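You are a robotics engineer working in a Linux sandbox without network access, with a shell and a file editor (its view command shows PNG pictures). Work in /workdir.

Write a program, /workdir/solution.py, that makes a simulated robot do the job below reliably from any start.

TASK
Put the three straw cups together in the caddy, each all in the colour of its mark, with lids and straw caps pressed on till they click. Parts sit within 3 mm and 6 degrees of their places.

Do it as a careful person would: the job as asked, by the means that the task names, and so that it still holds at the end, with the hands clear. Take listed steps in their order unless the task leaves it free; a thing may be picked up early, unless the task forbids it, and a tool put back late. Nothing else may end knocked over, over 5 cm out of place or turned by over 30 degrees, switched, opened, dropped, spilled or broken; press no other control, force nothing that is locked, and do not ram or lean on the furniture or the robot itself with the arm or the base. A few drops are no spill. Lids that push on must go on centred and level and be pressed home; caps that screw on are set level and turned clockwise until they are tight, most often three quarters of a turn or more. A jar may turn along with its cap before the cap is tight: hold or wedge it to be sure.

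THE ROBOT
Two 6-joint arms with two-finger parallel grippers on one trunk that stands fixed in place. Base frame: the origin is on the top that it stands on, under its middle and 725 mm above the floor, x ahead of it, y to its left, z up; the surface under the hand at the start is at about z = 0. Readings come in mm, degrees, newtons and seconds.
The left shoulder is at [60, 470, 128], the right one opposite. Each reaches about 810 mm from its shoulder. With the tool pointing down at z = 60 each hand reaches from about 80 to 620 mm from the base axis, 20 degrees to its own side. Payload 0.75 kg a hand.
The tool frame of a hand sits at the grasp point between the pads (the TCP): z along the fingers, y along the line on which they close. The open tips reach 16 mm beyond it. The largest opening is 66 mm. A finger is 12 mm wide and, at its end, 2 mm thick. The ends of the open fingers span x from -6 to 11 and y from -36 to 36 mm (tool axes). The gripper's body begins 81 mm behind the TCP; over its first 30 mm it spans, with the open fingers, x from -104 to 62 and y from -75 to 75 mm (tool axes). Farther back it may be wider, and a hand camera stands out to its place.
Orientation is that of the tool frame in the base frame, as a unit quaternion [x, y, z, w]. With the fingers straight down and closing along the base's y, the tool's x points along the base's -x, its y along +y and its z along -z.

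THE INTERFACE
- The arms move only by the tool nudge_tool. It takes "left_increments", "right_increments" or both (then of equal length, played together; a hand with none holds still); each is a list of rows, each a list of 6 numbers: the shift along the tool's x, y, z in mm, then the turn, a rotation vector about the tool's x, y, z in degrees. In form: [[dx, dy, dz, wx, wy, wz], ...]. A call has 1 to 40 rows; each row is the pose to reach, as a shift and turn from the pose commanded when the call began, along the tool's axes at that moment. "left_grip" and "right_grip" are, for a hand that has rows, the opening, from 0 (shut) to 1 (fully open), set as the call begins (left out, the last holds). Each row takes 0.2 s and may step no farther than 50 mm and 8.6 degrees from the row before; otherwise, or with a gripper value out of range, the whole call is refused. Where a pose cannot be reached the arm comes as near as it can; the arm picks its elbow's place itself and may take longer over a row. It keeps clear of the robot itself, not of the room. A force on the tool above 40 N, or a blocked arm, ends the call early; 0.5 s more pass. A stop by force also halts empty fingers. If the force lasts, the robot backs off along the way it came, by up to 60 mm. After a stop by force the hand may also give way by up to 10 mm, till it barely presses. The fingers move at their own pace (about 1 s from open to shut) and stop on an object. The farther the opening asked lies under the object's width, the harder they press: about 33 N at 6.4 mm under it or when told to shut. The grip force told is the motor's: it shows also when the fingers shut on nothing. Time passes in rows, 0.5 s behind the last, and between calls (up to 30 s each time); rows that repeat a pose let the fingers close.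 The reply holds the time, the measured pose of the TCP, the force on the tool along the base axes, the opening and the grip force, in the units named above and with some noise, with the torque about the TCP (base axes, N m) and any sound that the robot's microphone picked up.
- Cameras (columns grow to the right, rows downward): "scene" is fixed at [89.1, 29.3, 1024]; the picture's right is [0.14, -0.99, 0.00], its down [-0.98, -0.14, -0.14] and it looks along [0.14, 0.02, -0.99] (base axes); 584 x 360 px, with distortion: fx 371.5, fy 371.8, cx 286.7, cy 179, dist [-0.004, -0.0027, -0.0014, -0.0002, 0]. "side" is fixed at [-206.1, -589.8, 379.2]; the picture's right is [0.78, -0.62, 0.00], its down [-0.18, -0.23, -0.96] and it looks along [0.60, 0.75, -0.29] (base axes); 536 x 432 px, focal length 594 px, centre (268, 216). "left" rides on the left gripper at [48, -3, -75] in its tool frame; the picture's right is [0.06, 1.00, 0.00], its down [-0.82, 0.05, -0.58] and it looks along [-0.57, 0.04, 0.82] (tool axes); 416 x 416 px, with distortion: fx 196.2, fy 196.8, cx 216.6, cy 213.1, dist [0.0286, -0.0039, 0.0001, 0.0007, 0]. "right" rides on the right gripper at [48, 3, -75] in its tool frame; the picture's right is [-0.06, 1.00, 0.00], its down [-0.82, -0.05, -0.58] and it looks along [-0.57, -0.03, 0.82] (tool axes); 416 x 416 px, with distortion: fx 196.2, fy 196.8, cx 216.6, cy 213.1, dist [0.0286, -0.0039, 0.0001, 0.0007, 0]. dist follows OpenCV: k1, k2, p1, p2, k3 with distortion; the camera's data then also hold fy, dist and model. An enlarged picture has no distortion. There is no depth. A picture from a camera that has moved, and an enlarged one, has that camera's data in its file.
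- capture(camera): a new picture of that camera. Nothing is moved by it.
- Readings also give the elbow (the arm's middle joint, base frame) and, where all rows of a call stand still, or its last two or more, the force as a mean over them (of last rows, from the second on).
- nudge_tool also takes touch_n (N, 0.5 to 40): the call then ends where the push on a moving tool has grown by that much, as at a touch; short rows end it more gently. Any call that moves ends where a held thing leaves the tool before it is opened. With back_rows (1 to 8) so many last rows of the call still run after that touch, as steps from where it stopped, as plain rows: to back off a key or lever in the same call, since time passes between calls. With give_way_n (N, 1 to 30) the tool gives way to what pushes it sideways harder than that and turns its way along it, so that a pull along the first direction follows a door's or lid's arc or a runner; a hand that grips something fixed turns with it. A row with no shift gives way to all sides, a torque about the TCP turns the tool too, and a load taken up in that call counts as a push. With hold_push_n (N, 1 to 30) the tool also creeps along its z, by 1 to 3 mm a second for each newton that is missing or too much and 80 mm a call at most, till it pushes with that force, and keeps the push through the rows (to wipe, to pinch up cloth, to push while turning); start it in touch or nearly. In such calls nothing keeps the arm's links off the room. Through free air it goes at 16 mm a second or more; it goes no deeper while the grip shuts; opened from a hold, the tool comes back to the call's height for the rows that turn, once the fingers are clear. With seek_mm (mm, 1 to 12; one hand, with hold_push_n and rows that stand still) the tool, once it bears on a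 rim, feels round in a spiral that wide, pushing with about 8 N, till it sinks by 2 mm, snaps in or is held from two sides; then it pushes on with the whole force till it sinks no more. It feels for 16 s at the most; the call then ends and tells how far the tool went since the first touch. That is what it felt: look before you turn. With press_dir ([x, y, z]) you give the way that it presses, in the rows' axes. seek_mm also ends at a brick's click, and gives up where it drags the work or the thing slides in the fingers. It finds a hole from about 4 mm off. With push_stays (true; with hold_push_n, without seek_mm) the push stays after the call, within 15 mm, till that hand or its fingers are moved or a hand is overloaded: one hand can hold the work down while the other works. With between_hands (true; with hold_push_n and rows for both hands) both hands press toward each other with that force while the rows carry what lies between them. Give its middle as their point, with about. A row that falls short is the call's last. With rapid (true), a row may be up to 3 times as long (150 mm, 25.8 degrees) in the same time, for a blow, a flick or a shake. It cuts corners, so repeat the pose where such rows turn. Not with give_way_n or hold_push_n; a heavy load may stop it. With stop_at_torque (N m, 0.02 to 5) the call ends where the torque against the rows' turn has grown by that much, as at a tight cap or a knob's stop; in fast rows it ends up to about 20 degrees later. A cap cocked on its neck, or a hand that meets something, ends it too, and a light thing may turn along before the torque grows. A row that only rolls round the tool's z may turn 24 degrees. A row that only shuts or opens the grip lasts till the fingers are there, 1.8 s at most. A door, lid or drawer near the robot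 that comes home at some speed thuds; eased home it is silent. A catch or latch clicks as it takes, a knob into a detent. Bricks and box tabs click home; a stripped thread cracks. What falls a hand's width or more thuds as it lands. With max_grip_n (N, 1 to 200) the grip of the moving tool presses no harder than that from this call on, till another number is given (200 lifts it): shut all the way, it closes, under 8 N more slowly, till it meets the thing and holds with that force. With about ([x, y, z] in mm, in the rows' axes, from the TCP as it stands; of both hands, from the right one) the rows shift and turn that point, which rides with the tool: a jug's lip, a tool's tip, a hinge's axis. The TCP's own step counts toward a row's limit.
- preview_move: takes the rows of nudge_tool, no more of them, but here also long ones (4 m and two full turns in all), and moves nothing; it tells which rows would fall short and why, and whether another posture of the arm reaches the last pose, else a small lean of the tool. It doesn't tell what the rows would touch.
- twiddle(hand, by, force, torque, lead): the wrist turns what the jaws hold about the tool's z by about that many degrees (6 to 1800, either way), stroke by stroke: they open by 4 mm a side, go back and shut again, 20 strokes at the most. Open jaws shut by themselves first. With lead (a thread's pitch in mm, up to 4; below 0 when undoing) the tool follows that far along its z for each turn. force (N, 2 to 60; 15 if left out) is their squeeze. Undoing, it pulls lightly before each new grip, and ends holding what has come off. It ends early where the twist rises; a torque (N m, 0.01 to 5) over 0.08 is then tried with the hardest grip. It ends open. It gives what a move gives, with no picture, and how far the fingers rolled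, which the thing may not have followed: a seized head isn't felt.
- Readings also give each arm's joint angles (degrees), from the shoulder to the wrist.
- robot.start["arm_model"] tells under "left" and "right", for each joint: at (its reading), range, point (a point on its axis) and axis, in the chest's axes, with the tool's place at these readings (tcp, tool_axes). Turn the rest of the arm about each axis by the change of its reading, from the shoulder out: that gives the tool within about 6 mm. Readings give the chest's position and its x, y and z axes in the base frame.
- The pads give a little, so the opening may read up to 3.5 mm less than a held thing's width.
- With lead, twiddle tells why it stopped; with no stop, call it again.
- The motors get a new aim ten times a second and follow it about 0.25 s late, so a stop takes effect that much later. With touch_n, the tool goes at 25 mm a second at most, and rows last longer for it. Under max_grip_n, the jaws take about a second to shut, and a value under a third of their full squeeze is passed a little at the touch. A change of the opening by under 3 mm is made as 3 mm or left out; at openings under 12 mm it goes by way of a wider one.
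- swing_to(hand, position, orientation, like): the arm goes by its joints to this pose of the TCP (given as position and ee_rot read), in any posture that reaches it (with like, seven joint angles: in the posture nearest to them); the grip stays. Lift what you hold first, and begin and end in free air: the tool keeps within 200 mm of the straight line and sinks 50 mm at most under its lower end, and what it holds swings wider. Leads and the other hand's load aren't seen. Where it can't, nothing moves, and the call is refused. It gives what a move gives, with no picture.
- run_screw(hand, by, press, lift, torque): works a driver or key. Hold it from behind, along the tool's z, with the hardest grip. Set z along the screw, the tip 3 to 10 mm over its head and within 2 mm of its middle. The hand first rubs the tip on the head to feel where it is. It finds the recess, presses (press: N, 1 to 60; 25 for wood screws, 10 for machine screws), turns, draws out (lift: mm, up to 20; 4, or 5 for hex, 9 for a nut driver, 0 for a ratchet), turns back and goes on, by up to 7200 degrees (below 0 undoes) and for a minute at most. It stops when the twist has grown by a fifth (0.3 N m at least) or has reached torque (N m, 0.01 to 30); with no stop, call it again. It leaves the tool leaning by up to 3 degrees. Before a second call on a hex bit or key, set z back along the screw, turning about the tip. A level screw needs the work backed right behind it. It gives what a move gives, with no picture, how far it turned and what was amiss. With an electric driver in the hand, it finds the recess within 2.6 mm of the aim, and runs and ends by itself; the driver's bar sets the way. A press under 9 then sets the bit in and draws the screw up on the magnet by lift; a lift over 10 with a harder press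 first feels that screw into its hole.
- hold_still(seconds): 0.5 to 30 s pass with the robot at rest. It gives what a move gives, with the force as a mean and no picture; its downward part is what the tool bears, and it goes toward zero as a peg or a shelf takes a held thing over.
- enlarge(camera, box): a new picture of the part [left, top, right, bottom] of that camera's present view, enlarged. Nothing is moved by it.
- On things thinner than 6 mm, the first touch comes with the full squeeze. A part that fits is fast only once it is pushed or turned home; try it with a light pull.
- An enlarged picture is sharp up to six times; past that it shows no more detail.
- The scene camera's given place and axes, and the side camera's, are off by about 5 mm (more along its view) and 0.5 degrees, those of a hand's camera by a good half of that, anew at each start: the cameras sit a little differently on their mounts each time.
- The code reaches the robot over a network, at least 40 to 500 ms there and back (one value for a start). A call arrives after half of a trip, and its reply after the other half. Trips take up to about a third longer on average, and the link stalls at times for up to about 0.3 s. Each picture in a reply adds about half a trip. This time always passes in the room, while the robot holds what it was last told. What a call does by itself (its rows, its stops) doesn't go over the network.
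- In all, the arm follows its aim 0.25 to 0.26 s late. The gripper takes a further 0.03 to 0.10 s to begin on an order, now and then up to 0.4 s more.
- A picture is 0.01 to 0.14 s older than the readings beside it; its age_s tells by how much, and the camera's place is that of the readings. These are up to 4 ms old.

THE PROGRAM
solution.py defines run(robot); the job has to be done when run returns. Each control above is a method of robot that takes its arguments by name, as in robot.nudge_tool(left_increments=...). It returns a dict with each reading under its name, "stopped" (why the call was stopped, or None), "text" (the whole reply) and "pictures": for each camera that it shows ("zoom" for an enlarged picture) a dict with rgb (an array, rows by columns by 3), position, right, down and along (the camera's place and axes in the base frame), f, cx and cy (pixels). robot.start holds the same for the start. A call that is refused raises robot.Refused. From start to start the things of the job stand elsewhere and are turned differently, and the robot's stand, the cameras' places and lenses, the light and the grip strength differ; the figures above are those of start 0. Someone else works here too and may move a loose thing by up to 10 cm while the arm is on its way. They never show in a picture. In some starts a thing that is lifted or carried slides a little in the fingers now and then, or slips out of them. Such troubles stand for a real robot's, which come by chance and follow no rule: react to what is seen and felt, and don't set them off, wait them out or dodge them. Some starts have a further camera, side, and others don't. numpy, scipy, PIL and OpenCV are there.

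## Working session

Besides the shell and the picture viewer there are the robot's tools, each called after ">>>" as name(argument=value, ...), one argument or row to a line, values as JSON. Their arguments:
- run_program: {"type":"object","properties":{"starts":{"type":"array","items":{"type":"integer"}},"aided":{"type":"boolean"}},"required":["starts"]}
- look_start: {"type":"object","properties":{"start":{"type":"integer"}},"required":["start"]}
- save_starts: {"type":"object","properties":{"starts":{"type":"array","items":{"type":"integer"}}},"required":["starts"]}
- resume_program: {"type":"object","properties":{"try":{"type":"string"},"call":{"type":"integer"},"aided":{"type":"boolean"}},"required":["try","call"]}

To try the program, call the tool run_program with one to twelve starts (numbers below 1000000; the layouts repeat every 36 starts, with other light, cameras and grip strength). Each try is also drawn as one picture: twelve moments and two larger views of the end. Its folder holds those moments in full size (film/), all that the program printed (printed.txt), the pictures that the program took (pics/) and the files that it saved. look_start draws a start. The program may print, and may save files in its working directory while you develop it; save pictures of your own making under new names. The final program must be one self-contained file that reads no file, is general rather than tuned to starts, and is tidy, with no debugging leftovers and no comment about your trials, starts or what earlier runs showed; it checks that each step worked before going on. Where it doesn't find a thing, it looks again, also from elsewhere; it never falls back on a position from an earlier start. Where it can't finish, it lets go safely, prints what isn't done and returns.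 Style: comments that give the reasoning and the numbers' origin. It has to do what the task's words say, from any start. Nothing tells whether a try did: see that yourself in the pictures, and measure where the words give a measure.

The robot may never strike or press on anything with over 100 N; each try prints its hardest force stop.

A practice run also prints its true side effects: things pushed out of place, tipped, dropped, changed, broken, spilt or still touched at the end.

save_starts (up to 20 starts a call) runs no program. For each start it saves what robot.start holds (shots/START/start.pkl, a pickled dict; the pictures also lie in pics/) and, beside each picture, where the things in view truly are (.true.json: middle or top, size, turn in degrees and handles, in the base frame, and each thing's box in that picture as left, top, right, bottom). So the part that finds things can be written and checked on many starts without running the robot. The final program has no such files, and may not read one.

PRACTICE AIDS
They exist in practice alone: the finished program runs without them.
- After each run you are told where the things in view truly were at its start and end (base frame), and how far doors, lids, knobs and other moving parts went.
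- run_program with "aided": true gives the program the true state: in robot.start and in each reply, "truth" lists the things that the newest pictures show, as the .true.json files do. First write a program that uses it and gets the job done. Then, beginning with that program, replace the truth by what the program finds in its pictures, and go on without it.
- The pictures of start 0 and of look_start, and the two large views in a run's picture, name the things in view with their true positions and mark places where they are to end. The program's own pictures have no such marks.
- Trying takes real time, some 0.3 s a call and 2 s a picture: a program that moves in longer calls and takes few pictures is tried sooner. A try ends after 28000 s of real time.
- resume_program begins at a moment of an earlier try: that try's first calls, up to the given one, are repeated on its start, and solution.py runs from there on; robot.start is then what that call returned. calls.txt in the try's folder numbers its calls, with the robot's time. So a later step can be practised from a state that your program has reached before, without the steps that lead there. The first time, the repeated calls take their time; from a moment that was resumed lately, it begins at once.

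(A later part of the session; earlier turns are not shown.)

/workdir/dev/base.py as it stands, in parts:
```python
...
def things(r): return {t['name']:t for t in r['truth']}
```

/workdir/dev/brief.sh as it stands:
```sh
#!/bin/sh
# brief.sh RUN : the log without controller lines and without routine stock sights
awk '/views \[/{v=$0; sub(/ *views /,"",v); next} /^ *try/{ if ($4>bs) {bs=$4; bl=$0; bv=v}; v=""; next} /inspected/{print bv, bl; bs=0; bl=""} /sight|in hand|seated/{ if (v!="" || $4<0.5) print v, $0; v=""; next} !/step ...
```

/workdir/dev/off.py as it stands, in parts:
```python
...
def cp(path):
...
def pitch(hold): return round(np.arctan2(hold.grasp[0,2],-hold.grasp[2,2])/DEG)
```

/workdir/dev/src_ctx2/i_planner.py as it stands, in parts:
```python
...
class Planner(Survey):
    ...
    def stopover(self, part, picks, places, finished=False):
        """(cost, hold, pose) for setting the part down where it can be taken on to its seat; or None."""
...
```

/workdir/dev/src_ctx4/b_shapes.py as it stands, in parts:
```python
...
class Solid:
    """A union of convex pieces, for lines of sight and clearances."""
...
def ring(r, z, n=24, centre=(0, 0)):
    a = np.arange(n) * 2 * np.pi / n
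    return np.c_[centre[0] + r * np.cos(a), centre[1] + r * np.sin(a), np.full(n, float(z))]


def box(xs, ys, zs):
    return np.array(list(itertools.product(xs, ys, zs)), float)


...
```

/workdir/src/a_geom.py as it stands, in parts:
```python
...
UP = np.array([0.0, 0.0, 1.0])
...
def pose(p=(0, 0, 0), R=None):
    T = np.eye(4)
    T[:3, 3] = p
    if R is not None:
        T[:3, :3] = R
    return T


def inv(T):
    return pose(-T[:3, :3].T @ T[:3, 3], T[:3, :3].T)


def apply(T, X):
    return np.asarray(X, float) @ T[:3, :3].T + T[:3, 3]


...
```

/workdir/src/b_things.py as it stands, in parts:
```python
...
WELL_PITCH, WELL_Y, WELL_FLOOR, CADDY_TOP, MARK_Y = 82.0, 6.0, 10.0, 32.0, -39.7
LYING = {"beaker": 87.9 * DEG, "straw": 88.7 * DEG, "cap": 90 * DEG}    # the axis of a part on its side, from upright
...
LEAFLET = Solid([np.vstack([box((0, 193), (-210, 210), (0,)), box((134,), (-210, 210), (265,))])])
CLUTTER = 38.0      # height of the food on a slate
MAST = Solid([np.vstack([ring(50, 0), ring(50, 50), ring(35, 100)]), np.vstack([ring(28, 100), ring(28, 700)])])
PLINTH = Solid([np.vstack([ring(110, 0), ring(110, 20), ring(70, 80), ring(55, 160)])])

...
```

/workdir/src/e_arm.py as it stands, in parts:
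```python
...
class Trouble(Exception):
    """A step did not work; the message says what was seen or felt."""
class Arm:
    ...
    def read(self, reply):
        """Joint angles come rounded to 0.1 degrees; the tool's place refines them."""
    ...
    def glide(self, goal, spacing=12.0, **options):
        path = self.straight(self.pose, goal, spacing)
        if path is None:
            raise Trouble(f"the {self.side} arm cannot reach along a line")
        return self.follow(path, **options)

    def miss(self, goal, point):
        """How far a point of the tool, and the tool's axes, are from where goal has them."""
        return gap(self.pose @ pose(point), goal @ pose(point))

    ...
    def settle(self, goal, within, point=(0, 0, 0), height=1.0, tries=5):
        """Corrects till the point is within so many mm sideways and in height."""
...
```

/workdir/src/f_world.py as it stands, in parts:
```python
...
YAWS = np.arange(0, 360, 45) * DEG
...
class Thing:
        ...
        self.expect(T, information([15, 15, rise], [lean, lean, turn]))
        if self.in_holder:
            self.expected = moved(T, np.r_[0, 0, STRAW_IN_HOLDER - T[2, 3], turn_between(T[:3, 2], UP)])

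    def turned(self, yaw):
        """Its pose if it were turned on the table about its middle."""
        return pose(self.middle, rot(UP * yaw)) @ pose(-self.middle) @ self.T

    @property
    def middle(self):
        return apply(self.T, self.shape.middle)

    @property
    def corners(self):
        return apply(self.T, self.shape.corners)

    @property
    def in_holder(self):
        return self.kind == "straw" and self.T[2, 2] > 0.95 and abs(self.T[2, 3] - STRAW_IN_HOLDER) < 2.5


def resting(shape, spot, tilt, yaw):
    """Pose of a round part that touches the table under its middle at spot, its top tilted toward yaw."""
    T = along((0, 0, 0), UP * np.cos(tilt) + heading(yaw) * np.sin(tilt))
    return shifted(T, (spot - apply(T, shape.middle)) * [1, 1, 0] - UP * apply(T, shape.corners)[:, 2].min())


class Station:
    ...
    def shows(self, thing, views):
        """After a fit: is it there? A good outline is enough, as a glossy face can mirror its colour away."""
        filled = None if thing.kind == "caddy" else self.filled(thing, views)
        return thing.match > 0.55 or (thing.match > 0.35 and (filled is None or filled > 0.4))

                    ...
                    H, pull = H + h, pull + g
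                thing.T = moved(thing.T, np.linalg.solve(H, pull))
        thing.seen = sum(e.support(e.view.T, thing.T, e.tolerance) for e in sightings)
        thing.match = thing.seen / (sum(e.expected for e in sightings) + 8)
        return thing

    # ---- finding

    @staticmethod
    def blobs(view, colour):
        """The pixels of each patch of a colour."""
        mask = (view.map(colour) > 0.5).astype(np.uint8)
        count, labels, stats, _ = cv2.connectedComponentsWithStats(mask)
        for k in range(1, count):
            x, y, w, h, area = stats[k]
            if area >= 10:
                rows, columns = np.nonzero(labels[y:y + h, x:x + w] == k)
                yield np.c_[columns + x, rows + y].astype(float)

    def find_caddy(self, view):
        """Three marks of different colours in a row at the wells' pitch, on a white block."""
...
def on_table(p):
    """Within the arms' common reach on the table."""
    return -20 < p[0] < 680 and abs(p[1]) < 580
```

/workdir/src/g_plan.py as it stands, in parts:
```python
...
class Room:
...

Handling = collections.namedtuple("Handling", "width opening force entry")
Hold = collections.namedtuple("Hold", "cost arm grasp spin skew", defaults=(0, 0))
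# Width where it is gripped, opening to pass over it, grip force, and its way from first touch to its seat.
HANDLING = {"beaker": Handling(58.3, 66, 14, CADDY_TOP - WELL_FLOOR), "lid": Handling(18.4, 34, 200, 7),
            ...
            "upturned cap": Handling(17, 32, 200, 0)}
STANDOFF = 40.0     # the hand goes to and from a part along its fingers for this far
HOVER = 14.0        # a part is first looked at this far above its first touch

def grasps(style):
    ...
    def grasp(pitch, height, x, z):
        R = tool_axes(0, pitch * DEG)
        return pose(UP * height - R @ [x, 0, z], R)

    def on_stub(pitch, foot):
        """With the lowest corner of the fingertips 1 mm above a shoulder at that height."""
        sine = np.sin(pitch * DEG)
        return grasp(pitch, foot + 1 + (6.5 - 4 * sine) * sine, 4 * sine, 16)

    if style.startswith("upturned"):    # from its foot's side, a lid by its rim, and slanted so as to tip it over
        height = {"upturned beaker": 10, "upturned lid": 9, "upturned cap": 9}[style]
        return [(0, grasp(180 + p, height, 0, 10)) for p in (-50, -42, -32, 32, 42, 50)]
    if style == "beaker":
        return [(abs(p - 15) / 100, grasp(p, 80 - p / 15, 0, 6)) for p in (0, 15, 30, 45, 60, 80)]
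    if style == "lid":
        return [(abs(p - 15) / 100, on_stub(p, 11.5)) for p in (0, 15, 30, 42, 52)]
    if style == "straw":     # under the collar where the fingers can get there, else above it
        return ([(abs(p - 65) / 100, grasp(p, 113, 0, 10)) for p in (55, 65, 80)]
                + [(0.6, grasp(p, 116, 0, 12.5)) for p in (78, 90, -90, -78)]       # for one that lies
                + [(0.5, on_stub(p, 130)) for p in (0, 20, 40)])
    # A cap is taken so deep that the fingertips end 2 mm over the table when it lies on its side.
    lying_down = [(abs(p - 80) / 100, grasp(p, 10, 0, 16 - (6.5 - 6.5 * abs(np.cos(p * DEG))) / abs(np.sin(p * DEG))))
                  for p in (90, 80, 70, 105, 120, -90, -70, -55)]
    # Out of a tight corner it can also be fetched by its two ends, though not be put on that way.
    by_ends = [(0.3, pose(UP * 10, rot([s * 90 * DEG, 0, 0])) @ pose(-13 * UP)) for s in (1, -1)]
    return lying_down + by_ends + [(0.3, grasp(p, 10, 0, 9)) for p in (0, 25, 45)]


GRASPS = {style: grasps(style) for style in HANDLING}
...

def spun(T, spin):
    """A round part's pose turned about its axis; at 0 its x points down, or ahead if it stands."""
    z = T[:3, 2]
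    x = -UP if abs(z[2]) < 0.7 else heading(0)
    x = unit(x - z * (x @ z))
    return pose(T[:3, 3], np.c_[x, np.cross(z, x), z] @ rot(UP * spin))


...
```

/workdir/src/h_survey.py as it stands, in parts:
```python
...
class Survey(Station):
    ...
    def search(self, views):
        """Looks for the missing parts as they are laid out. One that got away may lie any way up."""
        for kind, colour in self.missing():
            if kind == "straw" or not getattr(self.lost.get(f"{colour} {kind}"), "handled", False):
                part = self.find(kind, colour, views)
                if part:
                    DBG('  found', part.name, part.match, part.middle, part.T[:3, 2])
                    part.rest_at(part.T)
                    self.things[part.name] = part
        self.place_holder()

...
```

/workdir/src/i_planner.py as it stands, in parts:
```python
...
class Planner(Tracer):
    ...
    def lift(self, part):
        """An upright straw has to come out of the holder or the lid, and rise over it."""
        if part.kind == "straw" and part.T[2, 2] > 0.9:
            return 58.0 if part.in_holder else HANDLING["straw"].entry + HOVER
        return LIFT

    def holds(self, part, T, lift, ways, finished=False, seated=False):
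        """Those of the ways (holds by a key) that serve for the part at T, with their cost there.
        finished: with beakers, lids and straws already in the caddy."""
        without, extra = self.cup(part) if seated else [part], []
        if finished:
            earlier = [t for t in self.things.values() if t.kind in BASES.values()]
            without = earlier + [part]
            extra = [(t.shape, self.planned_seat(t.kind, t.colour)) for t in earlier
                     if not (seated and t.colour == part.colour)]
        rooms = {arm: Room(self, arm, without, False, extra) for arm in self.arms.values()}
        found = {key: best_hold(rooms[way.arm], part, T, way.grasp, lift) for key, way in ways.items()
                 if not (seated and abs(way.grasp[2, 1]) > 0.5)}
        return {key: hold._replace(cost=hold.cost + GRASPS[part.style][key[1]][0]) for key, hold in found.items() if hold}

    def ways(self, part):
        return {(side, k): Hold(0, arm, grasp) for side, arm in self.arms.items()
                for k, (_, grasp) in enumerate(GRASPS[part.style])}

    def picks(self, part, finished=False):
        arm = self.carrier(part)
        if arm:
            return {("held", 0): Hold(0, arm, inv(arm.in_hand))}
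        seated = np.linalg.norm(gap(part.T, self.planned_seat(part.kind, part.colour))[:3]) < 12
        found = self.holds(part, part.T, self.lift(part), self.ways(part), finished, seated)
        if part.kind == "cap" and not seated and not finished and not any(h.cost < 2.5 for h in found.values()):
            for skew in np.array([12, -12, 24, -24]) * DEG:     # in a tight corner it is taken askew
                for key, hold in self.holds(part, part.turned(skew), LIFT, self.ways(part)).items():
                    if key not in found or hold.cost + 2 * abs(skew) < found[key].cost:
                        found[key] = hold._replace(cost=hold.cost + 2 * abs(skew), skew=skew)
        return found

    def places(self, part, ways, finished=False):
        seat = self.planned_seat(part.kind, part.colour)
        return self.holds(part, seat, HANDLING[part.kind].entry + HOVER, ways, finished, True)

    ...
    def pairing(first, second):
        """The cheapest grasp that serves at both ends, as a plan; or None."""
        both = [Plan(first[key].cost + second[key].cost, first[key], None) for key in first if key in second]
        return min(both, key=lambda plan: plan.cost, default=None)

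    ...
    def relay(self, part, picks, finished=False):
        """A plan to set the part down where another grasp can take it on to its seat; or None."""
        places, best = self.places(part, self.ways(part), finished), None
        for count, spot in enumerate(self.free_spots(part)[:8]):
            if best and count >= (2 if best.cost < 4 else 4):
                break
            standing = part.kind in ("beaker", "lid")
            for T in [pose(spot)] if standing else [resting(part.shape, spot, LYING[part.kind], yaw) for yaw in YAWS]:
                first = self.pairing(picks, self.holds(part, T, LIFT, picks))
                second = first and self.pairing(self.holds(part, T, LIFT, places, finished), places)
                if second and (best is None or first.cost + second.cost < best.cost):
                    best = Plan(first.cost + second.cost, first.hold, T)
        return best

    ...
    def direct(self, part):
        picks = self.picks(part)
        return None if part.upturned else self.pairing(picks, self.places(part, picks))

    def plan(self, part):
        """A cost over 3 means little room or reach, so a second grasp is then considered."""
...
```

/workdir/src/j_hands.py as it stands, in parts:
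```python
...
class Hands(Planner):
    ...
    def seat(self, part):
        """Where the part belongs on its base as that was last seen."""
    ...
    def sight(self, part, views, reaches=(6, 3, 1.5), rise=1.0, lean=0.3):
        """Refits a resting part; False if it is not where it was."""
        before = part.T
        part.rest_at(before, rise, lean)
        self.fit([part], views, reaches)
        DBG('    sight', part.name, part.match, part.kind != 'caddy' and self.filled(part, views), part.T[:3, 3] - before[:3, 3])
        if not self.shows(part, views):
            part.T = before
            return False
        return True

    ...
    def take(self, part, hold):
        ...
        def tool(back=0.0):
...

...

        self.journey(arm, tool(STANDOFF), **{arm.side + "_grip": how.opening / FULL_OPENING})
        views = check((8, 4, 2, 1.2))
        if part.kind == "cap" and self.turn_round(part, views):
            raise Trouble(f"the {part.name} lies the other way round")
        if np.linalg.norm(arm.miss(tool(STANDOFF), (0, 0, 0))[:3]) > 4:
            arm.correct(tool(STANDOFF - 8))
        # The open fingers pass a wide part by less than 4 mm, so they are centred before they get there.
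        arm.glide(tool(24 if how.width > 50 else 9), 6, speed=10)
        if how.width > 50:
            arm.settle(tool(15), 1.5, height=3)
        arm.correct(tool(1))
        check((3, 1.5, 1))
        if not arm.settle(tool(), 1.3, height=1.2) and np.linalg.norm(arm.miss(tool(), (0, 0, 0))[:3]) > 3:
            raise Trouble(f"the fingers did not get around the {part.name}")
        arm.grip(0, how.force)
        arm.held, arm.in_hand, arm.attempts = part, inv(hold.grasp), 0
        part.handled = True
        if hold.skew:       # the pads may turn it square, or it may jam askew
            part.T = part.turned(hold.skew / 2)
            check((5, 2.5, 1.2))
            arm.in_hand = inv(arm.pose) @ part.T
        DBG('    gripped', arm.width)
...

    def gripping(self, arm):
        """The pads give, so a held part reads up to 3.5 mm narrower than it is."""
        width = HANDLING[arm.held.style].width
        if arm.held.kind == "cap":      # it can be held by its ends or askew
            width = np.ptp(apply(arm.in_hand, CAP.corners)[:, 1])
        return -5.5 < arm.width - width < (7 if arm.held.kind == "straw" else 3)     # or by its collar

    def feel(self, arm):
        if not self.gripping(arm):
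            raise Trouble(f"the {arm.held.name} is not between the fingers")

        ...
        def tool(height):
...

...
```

View /workdir/dev/m.png

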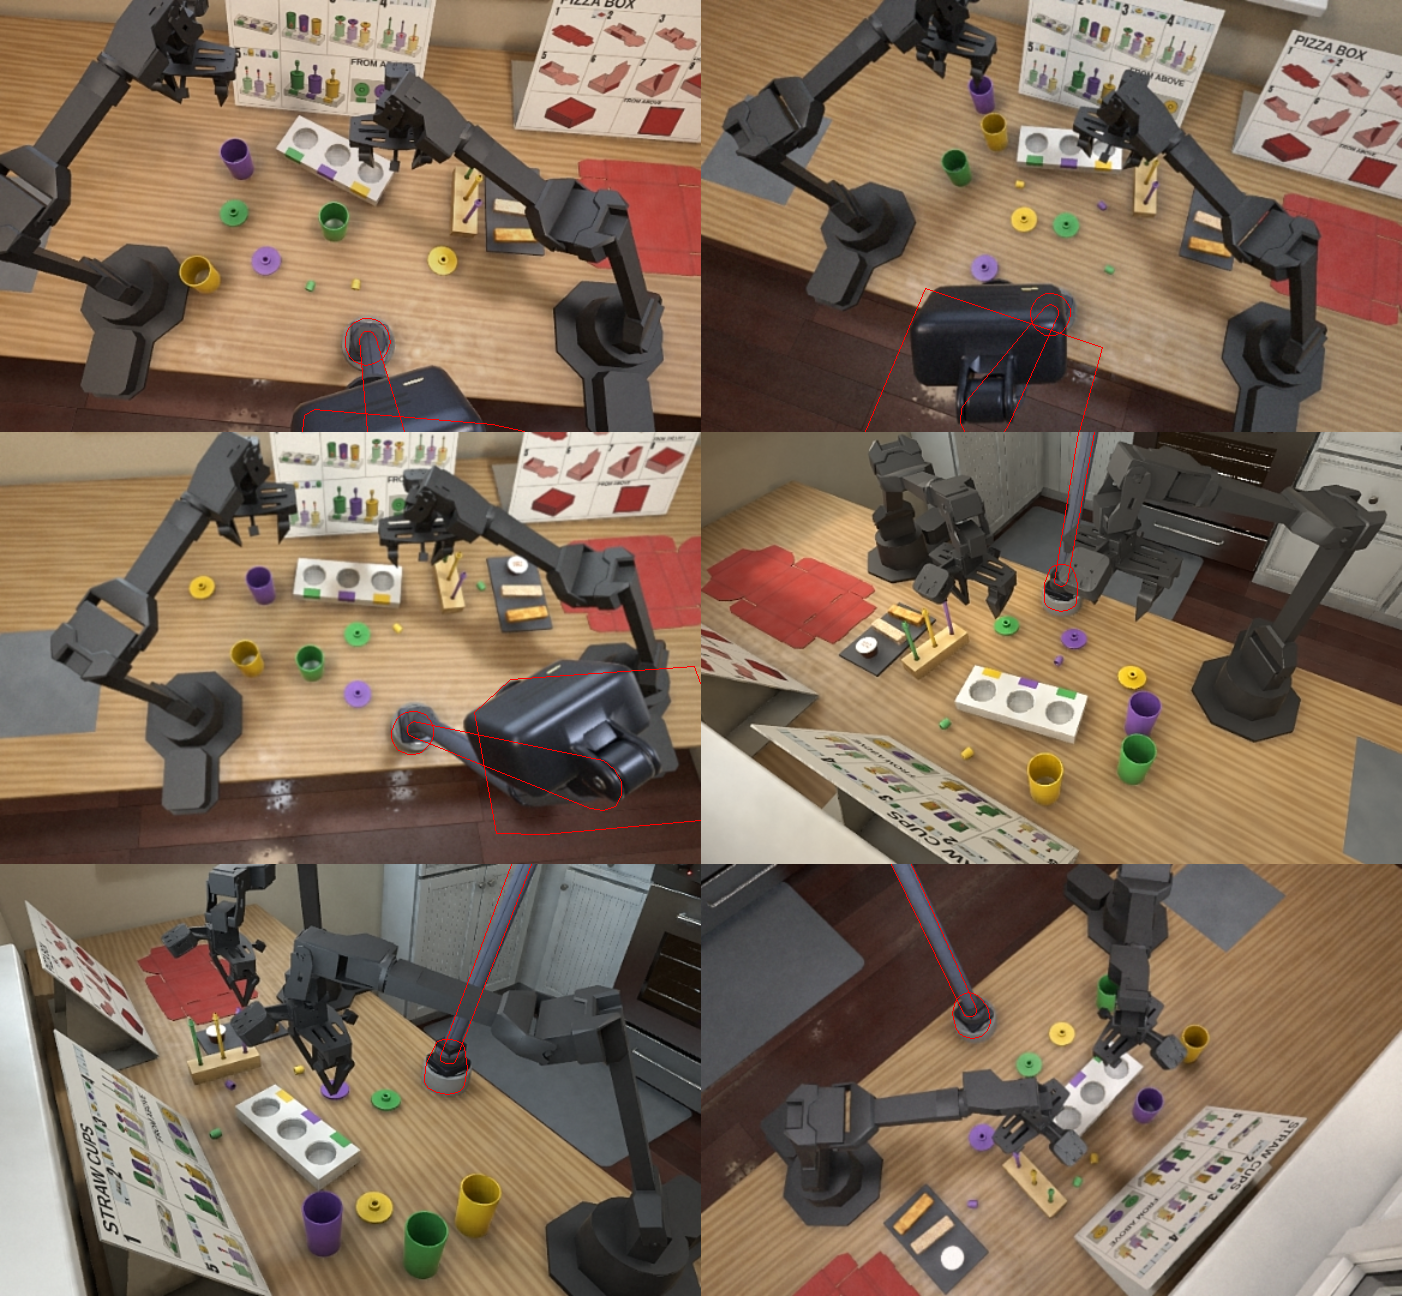

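```bash
cd /workdir && cp -r src dev/src_ctx5 && python3 - <<'E'
import re
def sub(f,a,b,n=1):
    s=open(f).read(); assert s.count(a)>=1,(f,a); open(f,'w').write(s.replace(a,b) if n==0 else s.replace(a,b,n))
sub('src/b_things.py','''MAST = Solid([np.vstack([ring(50, 0), ring(50, 50), ring(35, 100)]), np.vstack([ring(28, 100), ring(28, 700)])])
''','''# The robot's own camera mast leans back from the origin; each arm stands on a plinth.
MAST = Solid([np.vstack([ring(50, 0), ring(50, 50), ring(35, 105)]), box((-150, -78), (-50, 50), (645, 700)),
              np.vstack([ring(20, 60, 12), ring(20, 700, 12, (-165, 0))])])
''')
sub('src/f_world.py','return -20 < p[0] < 680','return -100 < p[0] < 680')
sub('src/h_survey.py','''            if kind == "straw" or not getattr(self.lost.get(f"{colour} {kind}"), "handled", False):''','''            if not getattr(self.lost.get(f"{colour} {kind}"), "handled", False):''')
# widths
sub('src/g_plan.py','''Handling = collections.namedtuple("Handling", "width opening force entry")''','''Handling = collections.namedtuple("Handling", "least most opening force entry")''')
s=open('src/g_plan.py').read()
a=s.index('# Width where it is gripped'); b=s.index('STANDOFF =')
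s=s[:a]+'''# The widths that the fingers can read on a part (the pads give by 3.5 mm), their opening to pass over it,
# the grip force (gentle on thin walls), and the part's way from its first touch to its seat.
HANDLING = {"beaker": Handling(47, 62, 66, 14, CADDY_TOP - WELL_FLOOR), "lid": Handling(13, 21.5, 34, 200, 7),
            "straw": Handling(2.5, 15, 26, 16, 98), "cap": Handling(11.5, 27, 32, 200, 10),
            "upturned beaker": Handling(47, 62, 66, 14, 0), "upturned lid": Handling(54, 63, 66, 16, 0),
            "upturned cap": Handling(11.5, 27, 32, 200, 0)}
'''+s[b:]
open('src/g_plan.py','w').write(s)
s=open('src/j_hands.py').read()
a=s.index('    def gripping(self, arm):'); b=s.index('    def feel(self')
s=s[:a]+'''    @staticmethod
    def gripping(arm):
        return HANDLING[arm.held.style].least < arm.width < HANDLING[arm.held.style].most

'''+s[b:]
s=s.replace('''        arm.glide(tool(24 if how.width > 50 else 9), 6, speed=10)
        if how.width > 50:
''','''        arm.glide(tool(24 if how.most > 50 else 9), 6, speed=10)
        if how.most > 50:
''')
s=s.replace('''        if not self.shows(part, views):
            part.T = before
            raise Trouble(f"the {part.name} was not seen in the hand")''','''        if part.match < 0.3:        # the fingers feel it, so a poor outline will do
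            part.T = before
            raise Trouble(f"the {part.name} was not seen in the hand")''')
open('src/j_hands.py','w').write(s)
E
for r in 016_start4 016_start11 016_start13 016_start1 016_start7; do echo $r; sort runs/$r/printed.txt | uniq -c | sort -rn | head -8; ls runs/$r/cp_* | sed 's/.*cp_//;s/.pkl//' | sort -n | tr '\n' ' '; echo; done; grep -n -B30 "was stopped" runs/016_start*/dbg.txt | grep -v "step \[" | grep -E "settle|stopped|>>" | cut -c1-220 | head -30
```

```text
016_start4
      7 Trouble: no grasp takes the green beaker to its place
      3 Trouble: the left arm was stopped: dropped for practice
      2 Trouble: the yellow lid was tipped over and has to be found again
      1 Trouble: the right arm was stopped: dropped for practice
      1 Not done: green beaker, green lid, green straw, green cap.
44 84 116 148 170 181 190 199 208 217 226 235 269 304 339 376 409 440 474 510 544 580 597 610 
016_start11
      7 Trouble: no grasp takes the green straw to its place
      4 Trouble: the left arm was stopped: dropped for practice
      1 Trouble: the right arm was stopped: dropped for practice
      1 Trouble: the green beaker is not where it was
      1 Not done: green straw, green cap.
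42 66 77 101 125 153 182 214 247 282 312 339 367 398 430 446 452 458 464 470 476 482 517 552 561 
016_start13
      7 Trouble: the purple straw is not where it was
      5 Trouble: the yellow straw is not where it was
      2 Trouble: the right arm was stopped: dropped for practice
      2 Trouble: no grasp takes the yellow straw to its place
      1 Trouble: the left arm was stopped: dropped for practice
      1 Not done: purple straw, yellow straw, purple cap, yellow cap.
48 72 108 131 154 184 218 252 280 313 348 373 390 414 433 457 476 493 510 527 544 561 578 595 612 648 664 
016_start1
      7 Trouble: the purple lid is not between the fingers
      7 Trouble: the green cap is not where it was
      6 Trouble: the right arm was stopped: dropped for practice
      2 Trouble: the yellow lid was not seen in the hand
      2 Trouble: the left arm was stopped: dropped for practice
      2 Trouble: the green lid was tipped over and has to be found again
      2 Trouble: no grasp takes the yellow straw to its place
      1 Trouble: the yellow lid was tipped over and has to be found again
47 84 115 141 172 203 234 260 297 319 342 364 399 429 452 474 512 536 569 601 625 648 671 701 734 757 766 775 805 821 845 859 894 909 923 937 951 969 983 992 
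016_start7
     24 Trouble: not where it was: yellow cap
      1 Trouble: the right arm was stopped: dropped for practice
      1 Not done: green beaker, purple beaker, yellow beaker, green lid, purple lid, yellow lid, green straw, purple straw, yellow straw, green cap, purple cap, yellow cap.
43 64 95 105 115 125 135 145 155 165 175 185 195 205 215 225 235 245 255 265 275 285 295 305 315 325 335 343 
runs/016_start1/dbg.txt-69-      settle [ 1.5  -0.1  -9.52] [-0.03  0.02 -0.05]
runs/016_start1/dbg.txt-71-      settle [ 0.68 -0.32 -0.86] [ 0.11 -0.19  0.07]
runs/016_start1/dbg.txt-75-      settle [-0.05 -0.06 -1.41] [-0.21  0.2   0.15]
runs/016_start1/dbg.txt-77-      settle [1.38 0.09 1.38] [ 0.04 -0.03  0.18]
runs/016_start1/dbg.txt-79-      settle [ 1.27 -1.36  0.62] [-0.22 -0.2  -0.04]
runs/016_start1/dbg.txt-81-      settle [ 1.07 -0.96  0.33] [-0.15 -0.17 -0.04]
runs/016_start1/dbg.txt-83-      settle [ 0.42 -0.25  1.68] [-0.03 -0.15 -0.03]
runs/016_start1/dbg.txt-85-      settle [-1.02 -0.15 -0.3 ] [-0.21  0.16  0.05]
runs/016_start1/dbg.txt:90:!! TROUBLE the left arm was stopped: dropped for practice
runs/016_start1/dbg.txt-142-      settle [ 3.14  0.05 -9.54] [-0.07  0.06  0.03]
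runs/016_start1/dbg.txt-144-      settle [ 0.14  1.42 -0.9 ] [-0.04  0.01  0.06]
runs/016_start1/dbg.txt-148-      settle [ 0.6   0.94 -1.  ] [ 0.02  0.18 -0.14]
runs/016_start1/dbg.txt-153-   >> 96 195.00 nudge_tool ['heard: thud']
runs/016_start1/dbg.txt:154:!! TROUBLE the right arm was stopped: dropped for practice
runs/016_start1/dbg.txt-207-      settle [ 6.63 -0.97 -6.32] [ 0.02  0.01 -0.09]
runs/016_start1/dbg.txt-209-      settle [0.13 0.28 0.25] [-0.18 -0.02  0.04]
runs/016_start1/dbg.txt-213-      settle [ 0.57 -0.4   0.17] [-0.15 -0.26  0.07]
runs/016_start1/dbg.txt:218:!! TROUBLE the left arm was stopped: dropped for practice
runs/016_start1/dbg.txt-312-      settle [ 1.92 -0.47  2.68] [-0.79 -0.26 -0.47]
runs/016_start1/dbg.txt-314-      settle [-0.45  1.54 -5.35] [-0.05 -0.14 -0.46]
runs/016_start1/dbg.txt-316-      settle [-0.49 -0.68 -2.99] [-0.86 -0.28 -0.61]
runs/016_start1/dbg.txt-318-      settle [-0.12 -0.11  0.2 ] [-0.63 -0.43 -0.8 ]
runs/016_start1/dbg.txt-336-      settle [-0.05  0.99  0.42] [ 0.13 -0.34  0.  ]
runs/016_start1/dbg.txt-341-   >> 215 385.00 nudge_tool ['heard: thud']
runs/016_start1/dbg.txt:342:!! TROUBLE the right arm was stopped: dropped for practice
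runs/016_start1/dbg.txt-394-      settle [ 0.6   0.61 -3.27] [-1.06 -0.2  -0.27]
runs/016_start1/dbg.txt-396-      settle [-0.4   1.99 -0.04] [ 0.29 -0.01 -0.24]
runs/016_start1/dbg.txt-398-      settle [-0.18 -0.44 -1.13] [-0.18 -0.08 -0.04]
runs/016_start1/dbg.txt-403-   >> 247 436.60 nudge_tool ['heard: thud']
runs/016_start1/dbg.txt:404:!! TROUBLE the right arm was stopped: dropped for practice
```

```bash
cd /workdir && grep -n "was stopped" runs/01[56]_start*/dbg.txt | grep -v practice | cut -c1-200; f=$(grep -l "was stopped: [^d]" runs/016_start*/dbg.txt | head -1); n=$(grep -n "was stopped: [^d]" $f | head -1 | cut -d: -f1); sed -n "$((n-22)),$((n+1))p" $f | cut -c1-200; cat > dev/t33.py <<'E'
exec(open('/workdir/dev/off.py').read())
def DBG(*a): pass
CASES=[('016_start4/cp_610','green beaker'),('016_start11/cp_561','green straw'),('016_start13/cp_664','yellow straw'),('016_start13/cp_664','purple straw'),('016_start1/cp_992','yellow straw')]
if __name__=='__main__':
  for c,n in CASES:
    st=cp(f'/workdir/runs/{c}.pkl'); p=st.things.get(n) or st.lost[n]; cad=st.things['caddy']
    print(c,n,n in st.things,p.T[:3,3],p.T[:3,2],'in caddy axes',apply(inv(cad.T),p.T[:3,3]),apply(inv(cad.T),apply(p.T,UP*p.shape.length)),[T[:2,3] for s,T in st.fixtures if s is LEAFLET])
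E
python3 dev/t33.py
```

```text
runs/016_start1/dbg.txt:1004:!! TROUBLE the right arm was stopped: stopped in row 4 (right hand): the force on the tool passed its limit at 40 N (the readings are from after the stop); the commanded p
      try 77 0.49 25.07 130.81 [-0.03 -0.59  0.81] [ 121.97 -323.68  188.94]
        views [363, 364, 365]
      try 77 0.10 11.29 44.77 [-0.33 -0.46  0.83] [ 143.53 -256.27  104.26]
  inspected yellow straw [ 156.42 -369.33   15.  ] ([ 159.37 -372.87    6.97] [-0.17  0.98  0.  ])
== stock call 734 t 1171.2 cpu 172 wall 1335 MB 413
  bring yellow straw right 3.18 -90 False
  glance (purple straw False 0.55 70 0.70)
        views [367]
    sight yellow straw 0.88 1.00 [ 0.61  0.3  -2.12]
        step [-0.    1.52  0.52  0.13 -2.45 -0.2 ] [ 0.03  0.09  0.14 -0.2   0.03  0.2 ]
        views [368]
    sight yellow straw 0.90 1.00 [-0.1   0.17 -0.62]
      settle [ 0.21  1.68 -0.84] [0.41 0.01 0.08]
        step [ 0.    0.26  0.    0.29 -0.61 -0.27] [-0.35 -0.26  0.03  0.06  0.49 -0.33]
      settle [-0.07  1.57 -0.75] [ 0.2  -0.15  0.08]
        step [ 0.3   0.25  0.    0.   -0.5   0.2 ] [-0.25 -0.26  0.02 -0.13  0.42  0.22]
      settle [-0.31  1.49 -0.74] [ 0.18 -0.02  0.36]
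        step [ 0.28  0.25  0.    0.11 -0.44 -0.15] [-0.42 -0.25  0.    0.07  0.44 -0.07]
      settle [-0.29  1.46 -0.74] [ 0.1  -0.12  0.4 ]
        step [ 0.39  0.25  0.   -0.   -0.44  0.  ] [-0.32 -0.24 -0.   -0.1   0.45  0.05]
      settle [-0.3   1.48 -0.74] [ 0.15 -0.07  0.3 ]
   >> 745 1193.10 nudge_tool ['stopped in row 4 (right hand): the force on the tool passed its limit at 40 N (the readings are from after the stop); the commanded pose is now the measured one']
!! TROUBLE the right arm was stopped: stopped in row 4 (right hand): the force on the tool passed its limit at 40 N (the readings are from after the stop); the commanded pose is now the measured one
    sight caddy 0.95 False [-0.01 -0.    0.02]
016_start4/cp_610 green beaker True [423.19 -20.55  26.83] [0.85 0.53 0.02] in caddy axes [88.88 80.42 27.63] [ 15.56 128.72  28.66] [array([513., 130.]), array([ 507., -514.])]
016_start11/cp_561 green straw True [ 438.72 -104.24    7.12] [0.51 0.86 0.01] in caddy axes [202.47  85.22   7.29] [ 82.05 156.61   8.96] [array([ 507., -514.]), array([512.,  -6.])]
016_start13/cp_664 yellow straw True [ 285.82 -222.71   60.19] [0.65 0.42 0.63] in caddy axes [136.29 -20.71  57.43] [ 78.82  69.69 147.57] [array([499., -94.]), array([ 504., -646.])]
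016_start13/cp_664 purple straw True [ 393.08 -133.18    4.98] [0.02 0.08 1.  ] in caddy axes [48.52 89.18  4.64] [ 38.17  89.18 144.26] [array([499., -94.]), array([ 504., -646.])]
016_start1/cp_992 yellow straw True [ 363.04 -167.25   15.25] [-0.    0.01  1.  ] in caddy axes [82.83  6.3  13.81] [ 82.22   5.24 153.8 ] [array([501.,   2.]), array([ 513., -710.])]
```

```bash
cd /workdir && python3 - <<'E'
def sub(f,a,b):
    s=open(f).read(); assert s.count(a)==1,(f,a,s.count(a)); open(f,'w').write(s.replace(a,b))
sub('src/g_plan.py','''        return [(abs(p - 15) / 100, grasp(p, 80 - p / 15, 0, 6)) for p in (0, 15, 30, 45, 60, 80)]
''','''        return ([(abs(p - 15) / 100, grasp(p, 80 - p / 15, 0, 6)) for p in (0, 15, 30, 45, 60, 80)]
                + [(FALLEN, grasp(p, h, 0, 6)) for h in (70, 40, 15) for p in (65, 90, 115, -65, -90, -115)])
''')
sub('src/g_plan.py','''                + [(0.6, grasp(p, 116, 0, 12.5)) for p in (78, 90, -90, -78)]       # for one that lies
                + [(0.5, on_stub(p, 130)) for p in (0, 20, 40)])
''','''                + [(0.5, on_stub(p, 130)) for p in (0, 20, 40)]
                + [(0.6, grasp(p, 116, 0, 12.5)) for p in (78, 90, -90, -78)]       # flat enough for one that lies
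                + [(FALLEN, grasp(p, h, 0, 13.8 - h / 100)) for h in (75, 30) for p in (78, 102, -78, -102)])
''')
sub('src/g_plan.py','''HOVER = 14.0 ''','''FALLEN = 1.0        # the cost of a grasp that only serves to fetch a part that has fallen over
HOVER = 14.0 ''')
sub('src/i_planner.py','''                for k, (_, grasp) in enumerate(GRASPS[part.style])}''','''                for k, (cost, grasp) in enumerate(GRASPS[part.style]) if cost < FALLEN or (fallen and part.fallen)}''')
sub('src/i_planner.py','''    def ways(self, part):''','''    def ways(self, part, fallen=False):''')
sub('src/i_planner.py','''        found = self.holds(part, part.T, self.lift(part), self.ways(part), finished, seated)''','''        found = self.holds(part, part.T, self.lift(part), self.ways(part, True), finished, seated)''')
sub('src/i_planner.py','''            standing = part.kind in ("beaker", "lid")
            for T in [pose(spot)] if standing else [resting(part.shape, spot, LYING[part.kind], yaw) for yaw in YAWS]:
''','''            poses = [pose(spot)] if part.kind in ("beaker", "lid") else []
            if part.kind in LYING and (part.fallen or not poses):
                poses += [resting(part.shape, spot, LYING[part.kind], yaw) for yaw in YAWS]
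            for T in poses:
''')
sub('src/i_planner.py','''        return None if part.upturned else self.pairing(picks, self.places(part, picks))''','''        ways = {key: hold for key, hold in picks.items() if GRASPS[part.style][key[1]][0] < FALLEN}
        return None if part.upturned else self.pairing(picks, self.places(part, ways))''')
sub('src/f_world.py','''    @property
    def in_holder(self):''','''    @property
    def fallen(self):
        return self.T[2, 2] < 0.9

    @property
    def in_holder(self):''')
E
cat >> dev/t33.py <<'E'
    st.things[n]=p; t0=time.time()
    for a in st.arms.values(): a.held=None
    print('   picks',{k:round(h.cost,1) for k,h in st.picks(p).items()})
    try:
        pl=st.plan(p); print('   plan',pl.cost,pl.hold.arm.side,pitch(pl.hold),pl.hold.grasp[:3,3],pl.stopover is not None and (pl.stopover[:3,3],pl.stopover[:3,2]),round(time.time()-t0))
    except Trouble as e: print('   ',e,round(time.time()-t0))
E
python3 dev/t33.py
```

```text
016_start4/cp_610 green beaker True [423.19 -20.55  26.83] [0.85 0.53 0.02] in caddy axes [88.88 80.42 27.63] [ 15.56 128.72  28.66] [array([513., 130.]), array([ 507., -514.])]
   picks {('right', 8): np.float64(2.6), ('right', 11): np.float64(3.0), ('right', 16): np.float64(5.6)}
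   plan 5.927596991106314 right 115 [-5.44  0.   67.46] (array([  88.98, -121.02,   26.01]), array([0.71, 0.71, 0.04])) 11
016_start11/cp_561 green straw True [ 438.72 -104.24    7.12] [0.51 0.86 0.01] in caddy axes [202.47  85.22   7.29] [ 82.05 156.61   8.96] [array([ 507., -514.]), array([512.,  -6.])]
   picks {('right', 11): np.float64(2.1), ('right', 13): np.float64(2.4), ('right', 15): np.float64(3.7), ('right', 17): np.float64(2.6)}
   plan 5.763476108073141 right 102 [-12.76   0.    72.29] (array([100.52,  10.52,   4.09]), array([0.71, 0.71, 0.02])) 12
016_start13/cp_664 yellow straw True [ 285.82 -222.71   60.19] [0.65 0.42 0.63] in caddy axes [136.29 -20.71  57.43] [ 78.82  69.69 147.57] [array([499., -94.]), array([ 504., -646.])]
   picks {('left', 0): np.float64(1.4), ('left', 1): np.float64(1.4), ('left', 2): np.float64(1.7), ('left', 6): np.float64(1.8), ('left', 7): np.float64(2.3), ('left', 8): np.float64(2.2), ('left', 9): np.float64(1.7), ('right', 0): np.float64(0.7), ('right', 1): np.float64(0.6), ('right', 2): np.float64(0.7), ('right', 5): np.float64(1.1), ('right', 6): np.float64(1.1), ('right', 7): np.float64(1.1), ('right', 8): np.float64(1.1), ('right', 9): np.float64(1.2), ('right', 10): np.float64(2.7), ('right', 11): np.float64(3.2), ('right', 12): np.float64(2.7), ('right', 13): np.float64(3.3), ('right', 14): np.float64(2.9), ('right', 15): np.float64(2.9), ('right', 16): np.float64(2.7), ('right', 17): np.float64(2.9)}
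   plan 1.098570881879065 right 65 [ -9.06   0.   117.23] False 3
016_start13/cp_664 purple straw True [ 393.08 -133.18    4.98] [0.02 0.08 1.  ] in caddy axes [48.52 89.18  4.64] [ 38.17  89.18 144.26] [array([499., -94.]), array([ 504., -646.])]
   picks {('left', 0): np.float64(1.0), ('left', 1): np.float64(0.9), ('left', 2): np.float64(1.2), ('left', 5): np.float64(1.1), ('left', 6): np.float64(1.6), ('left', 7): np.float64(1.8), ('left', 9): np.float64(1.7), ('right', 0): np.float64(1.5), ('right', 1): np.float64(3.5), ('right', 3): np.float64(1.1), ('right', 4): np.float64(1.1), ('right', 5): np.float64(1.1), ('right', 7): np.float64(3.4)}
   plan 1.4825877905354399 left 65 [ -9.06   0.   117.23] False 2
016_start1/cp_992 yellow straw True [ 363.04 -167.25   15.25] [-0.    0.01  1.  ] in caddy axes [82.83  6.3  13.81] [ 82.22   5.24 153.8 ] [array([501.,   2.]), array([ 513., -710.])]
   picks {('left', 0): np.float64(1.0), ('left', 1): np.float64(0.9), ('left', 2): np.float64(2.2), ('left', 6): np.float64(2.1), ('left', 7): np.float64(3.3), ('left', 8): np.float64(2.6), ('left', 9): np.float64(1.6), ('right', 0): np.float64(0.6), ('right', 1): np.float64(0.5), ('right', 2): np.float64(0.6), ('right', 3): np.float64(1.1), ('right', 4): np.float64(1.0), ('right', 5): np.float64(1.0), ('right', 6): np.float64(1.1), ('right', 7): np.float64(1.1), ('right', 8): np.float64(1.3), ('right', 9): np.float64(1.1)}
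   plan 1.0 right 65 [ -9.06   0.   117.23] False 2
```

```bash
cd /workdir && python3 - <<'E'
def sub(f,a,b):
    s=open(f).read(); assert s.count(a)==1,(f,a,s.count(a)); open(f,'w').write(s.replace(a,b))
sub('src/i_planner.py','''        ways = {key: hold for key, hold in picks.items() if GRASPS[part.style][key[1]][0] < FALLEN}
        return None if part.upturned else self.pairing(picks, self.places(part, ways))''','''        return None if part.upturned else self.pairing(picks, self.places(part, picks))''')
sub('src/i_planner.py','''                 if not (seated and abs(way.grasp[2, 1]) > 0.5)}''','''                 if not seated or fits_with(part, way.grasp)}''')
sub('src/g_plan.py','''def spun(T, spin):''','''def fits_with(part, grasp):
    """A cap that is held by its ends cannot be put on, nor a straw that is held by what goes into the lid."""
    too_low = part.kind == "straw" and apply(grasp, 10 * UP)[2] < HANDLING["straw"].entry + 7
    return abs(grasp[2, 1]) < 0.5 and not too_low


def spun(T, spin):''')
sub('src/j_hands.py','''        if not arm.settle(tool(), 1.3, height=1.2) and np.linalg.norm(arm.miss(tool(), (0, 0, 0))[:3]) > 3:
''','''        # Fingertips that touch the table stick there, and many corrections would only press them on it.
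        if not arm.settle(tool(), 1.3, height=1.2, tries=3):
            arm.settle(tool(), 2.0, height=1.8, tries=2)
        if np.linalg.norm(arm.miss(tool(), (0, 0, 0))[:3]) > 3:
''')
E
for r in 1 4 7 10 11 13; do echo == $r; sh dev/brief.sh 016_start$r | grep -B1 inspected | grep -v '^--' | paste - - | cut -c1-210; done
```

```text
== 1
[40, 41, 42] try 10820 0.91 231.86 15.83 [-0.73 -0.55 0.41] [346.98 -14.57 56.78]	 inspected green beaker [368.21 -16.09 15. ] ([346.98 -14.57 56.78] [-0.73 -0.55 0.41])
[56, 57, 58] try 11492 0.95 239.58 -0.02 [0.91 0.41 0.03] [252.44 121.08 27.43]	 inspected purple beaker [246.36 113.78 15. ] ([252.44 121.08 27.53] [0.91 0.41 0.03])
[109, 110, 111] try 3178 0.90 148.45 -0.89 [-0.02 0.02 -1. ] [ 260.26 -154.66 9.84]	 inspected yellow lid [ 259.14 -154.02 15. ] ([ 260.26 -154.66 10.5 ] [ 0. 0. -1.])
[140, 141, 142] try 358 0.40 37.59 95.72 [-0.02 0.04 1. ] [347.81 10.12 107.32]	 inspected green lid [280.94 90.86 15. ] ([358.22 1.68 101.72] [-0.27 0.28 -0.92])
[193, 194, 195] try 2459 0.87 150.58 0.89 [-0.01 0.01 1. ] [203.5 33.17 11.62]	 inspected yellow lid [201.3 32.84 15. ] ([203.5 33.17 10.5 ] [0. 0. 1.])
[253, 254, 255] try 3242 0.88 157.88 -1.72 [ 0.01 0. -1. ] [210.53 31.09 8.87]	 inspected green lid [209.8 31.41 15. ] ([210.53 31.09 10.5 ] [ 0. 0. -1.])
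[282, 283, 284] try 2566 0.86 155.00 0.49 [-0. -0.01 1. ] [190.49 18.55 11.16]	 inspected green lid [188.23 19.8 15. ] ([190.49 18.55 10.5 ] [0. 0. 1.])
[363, 364, 365] try 765 0.95 190.97 -0.86 [-0.17 0.98 0.02] [ 159.37 -372.87 5.22]	 inspected yellow straw [ 156.42 -369.33 15. ] ([ 159.37 -372.87 6.97] [-0.17 0.98 0. ])
== 4
[33, 34, 35] try 3474 0.82 120.00 -3.64 [-0.02 0. -1. ] [ 179.22 -144.14 7. ]	 inspected yellow lid [ 176.98 -143.63 15. ] ([ 179.22 -144.14 10.5 ] [ 0. 0. -1.])
[59, 60, 61] try 10445 0.83 238.38 0.02 [0.84 0.54 0.03] [460.23 2.26 27.63]	 inspected green beaker [459.48 -0.64 15. ] ([460.23 2.26 27.67] [0.84 0.54 0.03])
[75, 76, 77] try 11290 0.97 274.88 3.23 [ 0.34 -0.94 0.03] [182.94 122.84 31.03]	 inspected yellow beaker [187.31 123.98 15. ] ([182.94 122.84 27.79] [ 0.34 -0.94 0.03])
[181, 182, 183] try 3523 0.81 107.28 0.54 [-0. 0.01 -1. ] [194.31 -85.1 11.15]	 inspected yellow lid [191.52 -84.85 15. ] ([194.31 -85.1 10.5 ] [ 0. 0. -1.])
[198, 199, 200] try 2971 0.81 108.11 1.08 [0. 0. 1.] [171.3 -91.18 11.65]	 inspected yellow lid [167.44 -91.26 15. ] ([171.3 -91.18 10.5 ] [0. 0. 1.])
[230, 231, 232] try 440 0.85 133.00 2.13 [0.11 0.99 0.02] [151.93 606.47 8.02]	 inspected purple straw [142.69 544.54 15. ] ([151.93 606.47 6.96] [0.11 0.99 0. ])
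[291, 292, 293] try 302 0.97 169.66 0.15 [ 0.61 0.79 -0. ] [263.8 -24.25 8.66]	 inspected purple cap [260.26 -24.53 15. ] ([263.8 -24.25 8.43] [0.61 0.79 0. ])
== 7
[43, 44, 45] try 39 0.49 67.87 23.27 [-0.09 1. 0.03] [ 243.28 -414.79 32.07]	 inspected yellow cap [ 250.53 -417.54 15. ] ([ 243.77 -415.93 31.61] [-0.08 1. 0.02])
== 10
[29, 30, 31] try 3306 0.79 107.00 -3.72 [ 0. 0.01 -1. ] [203.4 31.85 6.83]	 inspected green lid [199.66 31.1 15. ] ([203.4 31.85 10.5 ] [ 0. 0. -1.])
[104, 105, 106] try 2766 0.83 108.73 0.65 [-0. 0. 1.] [202.67 81.25 11.23]	 inspected green lid [198.92 79.39 15. ] ([202.67 81.25 10.5 ] [0. 0. 1.])
[203, 204, 205] try 295 0.98 262.00 -1.62 [ 0.73 0.68 -0. ] [141.23 -57.82 6.87]	 inspected green cap [138.44 -58.46 15. ] ([141.23 -57.82 8.49] [0.73 0.68 0. ])
== 11
[69, 70, 71] try 2911 0.75 144.53 -0.69 [-0.8 0.2 0.57] [292.94 211.55 25.85]	 inspected green lid [296.26 215.28 15. ] ([292.94 211.55 26.55] [-0.8 0.2 0.57])
[82, 83, 84] try 2206 0.82 157.75 -0.25 [ 0. -0. 1.] [219.4 6.8 10.31]	 inspected purple lid [216.94 5.8 15. ] ([219.4 6.8 10.5] [0. 0. 1.])
[144, 145, 146] try 749 0.87 174.85 2.06 [ 0.96 -0.26 0.03] [430.47 -66.3 7.77]	 inspected purple straw [427.79 -67.18 15. ] ([430.47 -66.3 7. ] [ 0.97 -0.26 0. ])
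[157, 158, 159] try 1079 0.90 220.68 1.67 [0.97 0.24 0.1 ] [437.96 -93.79 12.34]	 inspected yellow straw [435.11 -95.11 15. ] ([437.96 -93.79 10.69] [0.97 0.24 0.1 ])
[170, 171, 172] try 843 0.90 198.00 1.00 [ 0.67 0.74 -0.07] [446.97 -42.97 12.05]	 inspected green straw [448.56 -40.28 15. ] ([446.97 -42.97 11.07] [ 0.67 0.74 -0.07])
[205, 206, 207] try 854 0.92 210.00 2.41 [0.49 0.87 0.02] [474.85 -44.63 8.27]	 inspected green straw [467.28 -51.39 15. ] ([474.85 -44.63 7. ] [0.49 0.87 0. ])
== 13
[53, 54, 55] try 10383 0.91 246.32 0.30 [-0.98 0.19 0.04] [ 134.32 -108.34 28.11]	 inspected purple beaker [ 135.67 -109.93 15. ] ([ 134.32 -108.34 27.85] [-0.98 0.19 0.04])
[157, 158, 159] try 482 0.91 99.81 0.46 [0.94 0.34 0.02] [ 364.68 -212.09 6.24]	 inspected yellow straw [ 367.23 -208.86 15. ] ([ 427.86 -189.98 6.97] [-0.94 -0.34 0. ])
[190, 191, 192] try 406 0.90 120.48 0.26 [0.94 0.34 0.02] [ 364.69 -212.05 6.03]	 inspected yellow straw [ 367.96 -208.67 15. ] ([ 425.94 -191.08 6.98] [-0.94 -0.34 0. ])
[221, 222, 223] try 497 0.92 102.34 0.48 [0.94 0.34 0.02] [ 364.64 -211.8 6.3 ]	 inspected yellow straw [ 367.14 -208.91 15. ] ([ 430.14 -188.97 6.98] [-0.94 -0.34 0. ])
[236, 237, 238] try 411 0.92 121.84 0.66 [0.94 0.34 0.02] [ 364.81 -212.44 6.3 ]	 inspected yellow straw [ 367.45 -208.66 15. ] ([ 425.89 -191.46 6.98] [-0.94 -0.34 0. ])
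[253, 254, 255] try 408 0.92 121.72 0.65 [0.94 0.34 0.02] [ 364.85 -212.34 6.38]	 inspected yellow straw [ 367.87 -208.68 15. ] ([ 426.01 -191.32 6.98] [-0.94 -0.34 0. ])
[268, 269, 270] try 408 0.91 121.03 0.20 [0.94 0.34 0.02] [ 364.88 -212.32 5.87]	 inspected yellow straw [ 367.59 -208.59 15. ] ([ 339.41 -191.09 102.24] [0.68 0.42 0.59])
```

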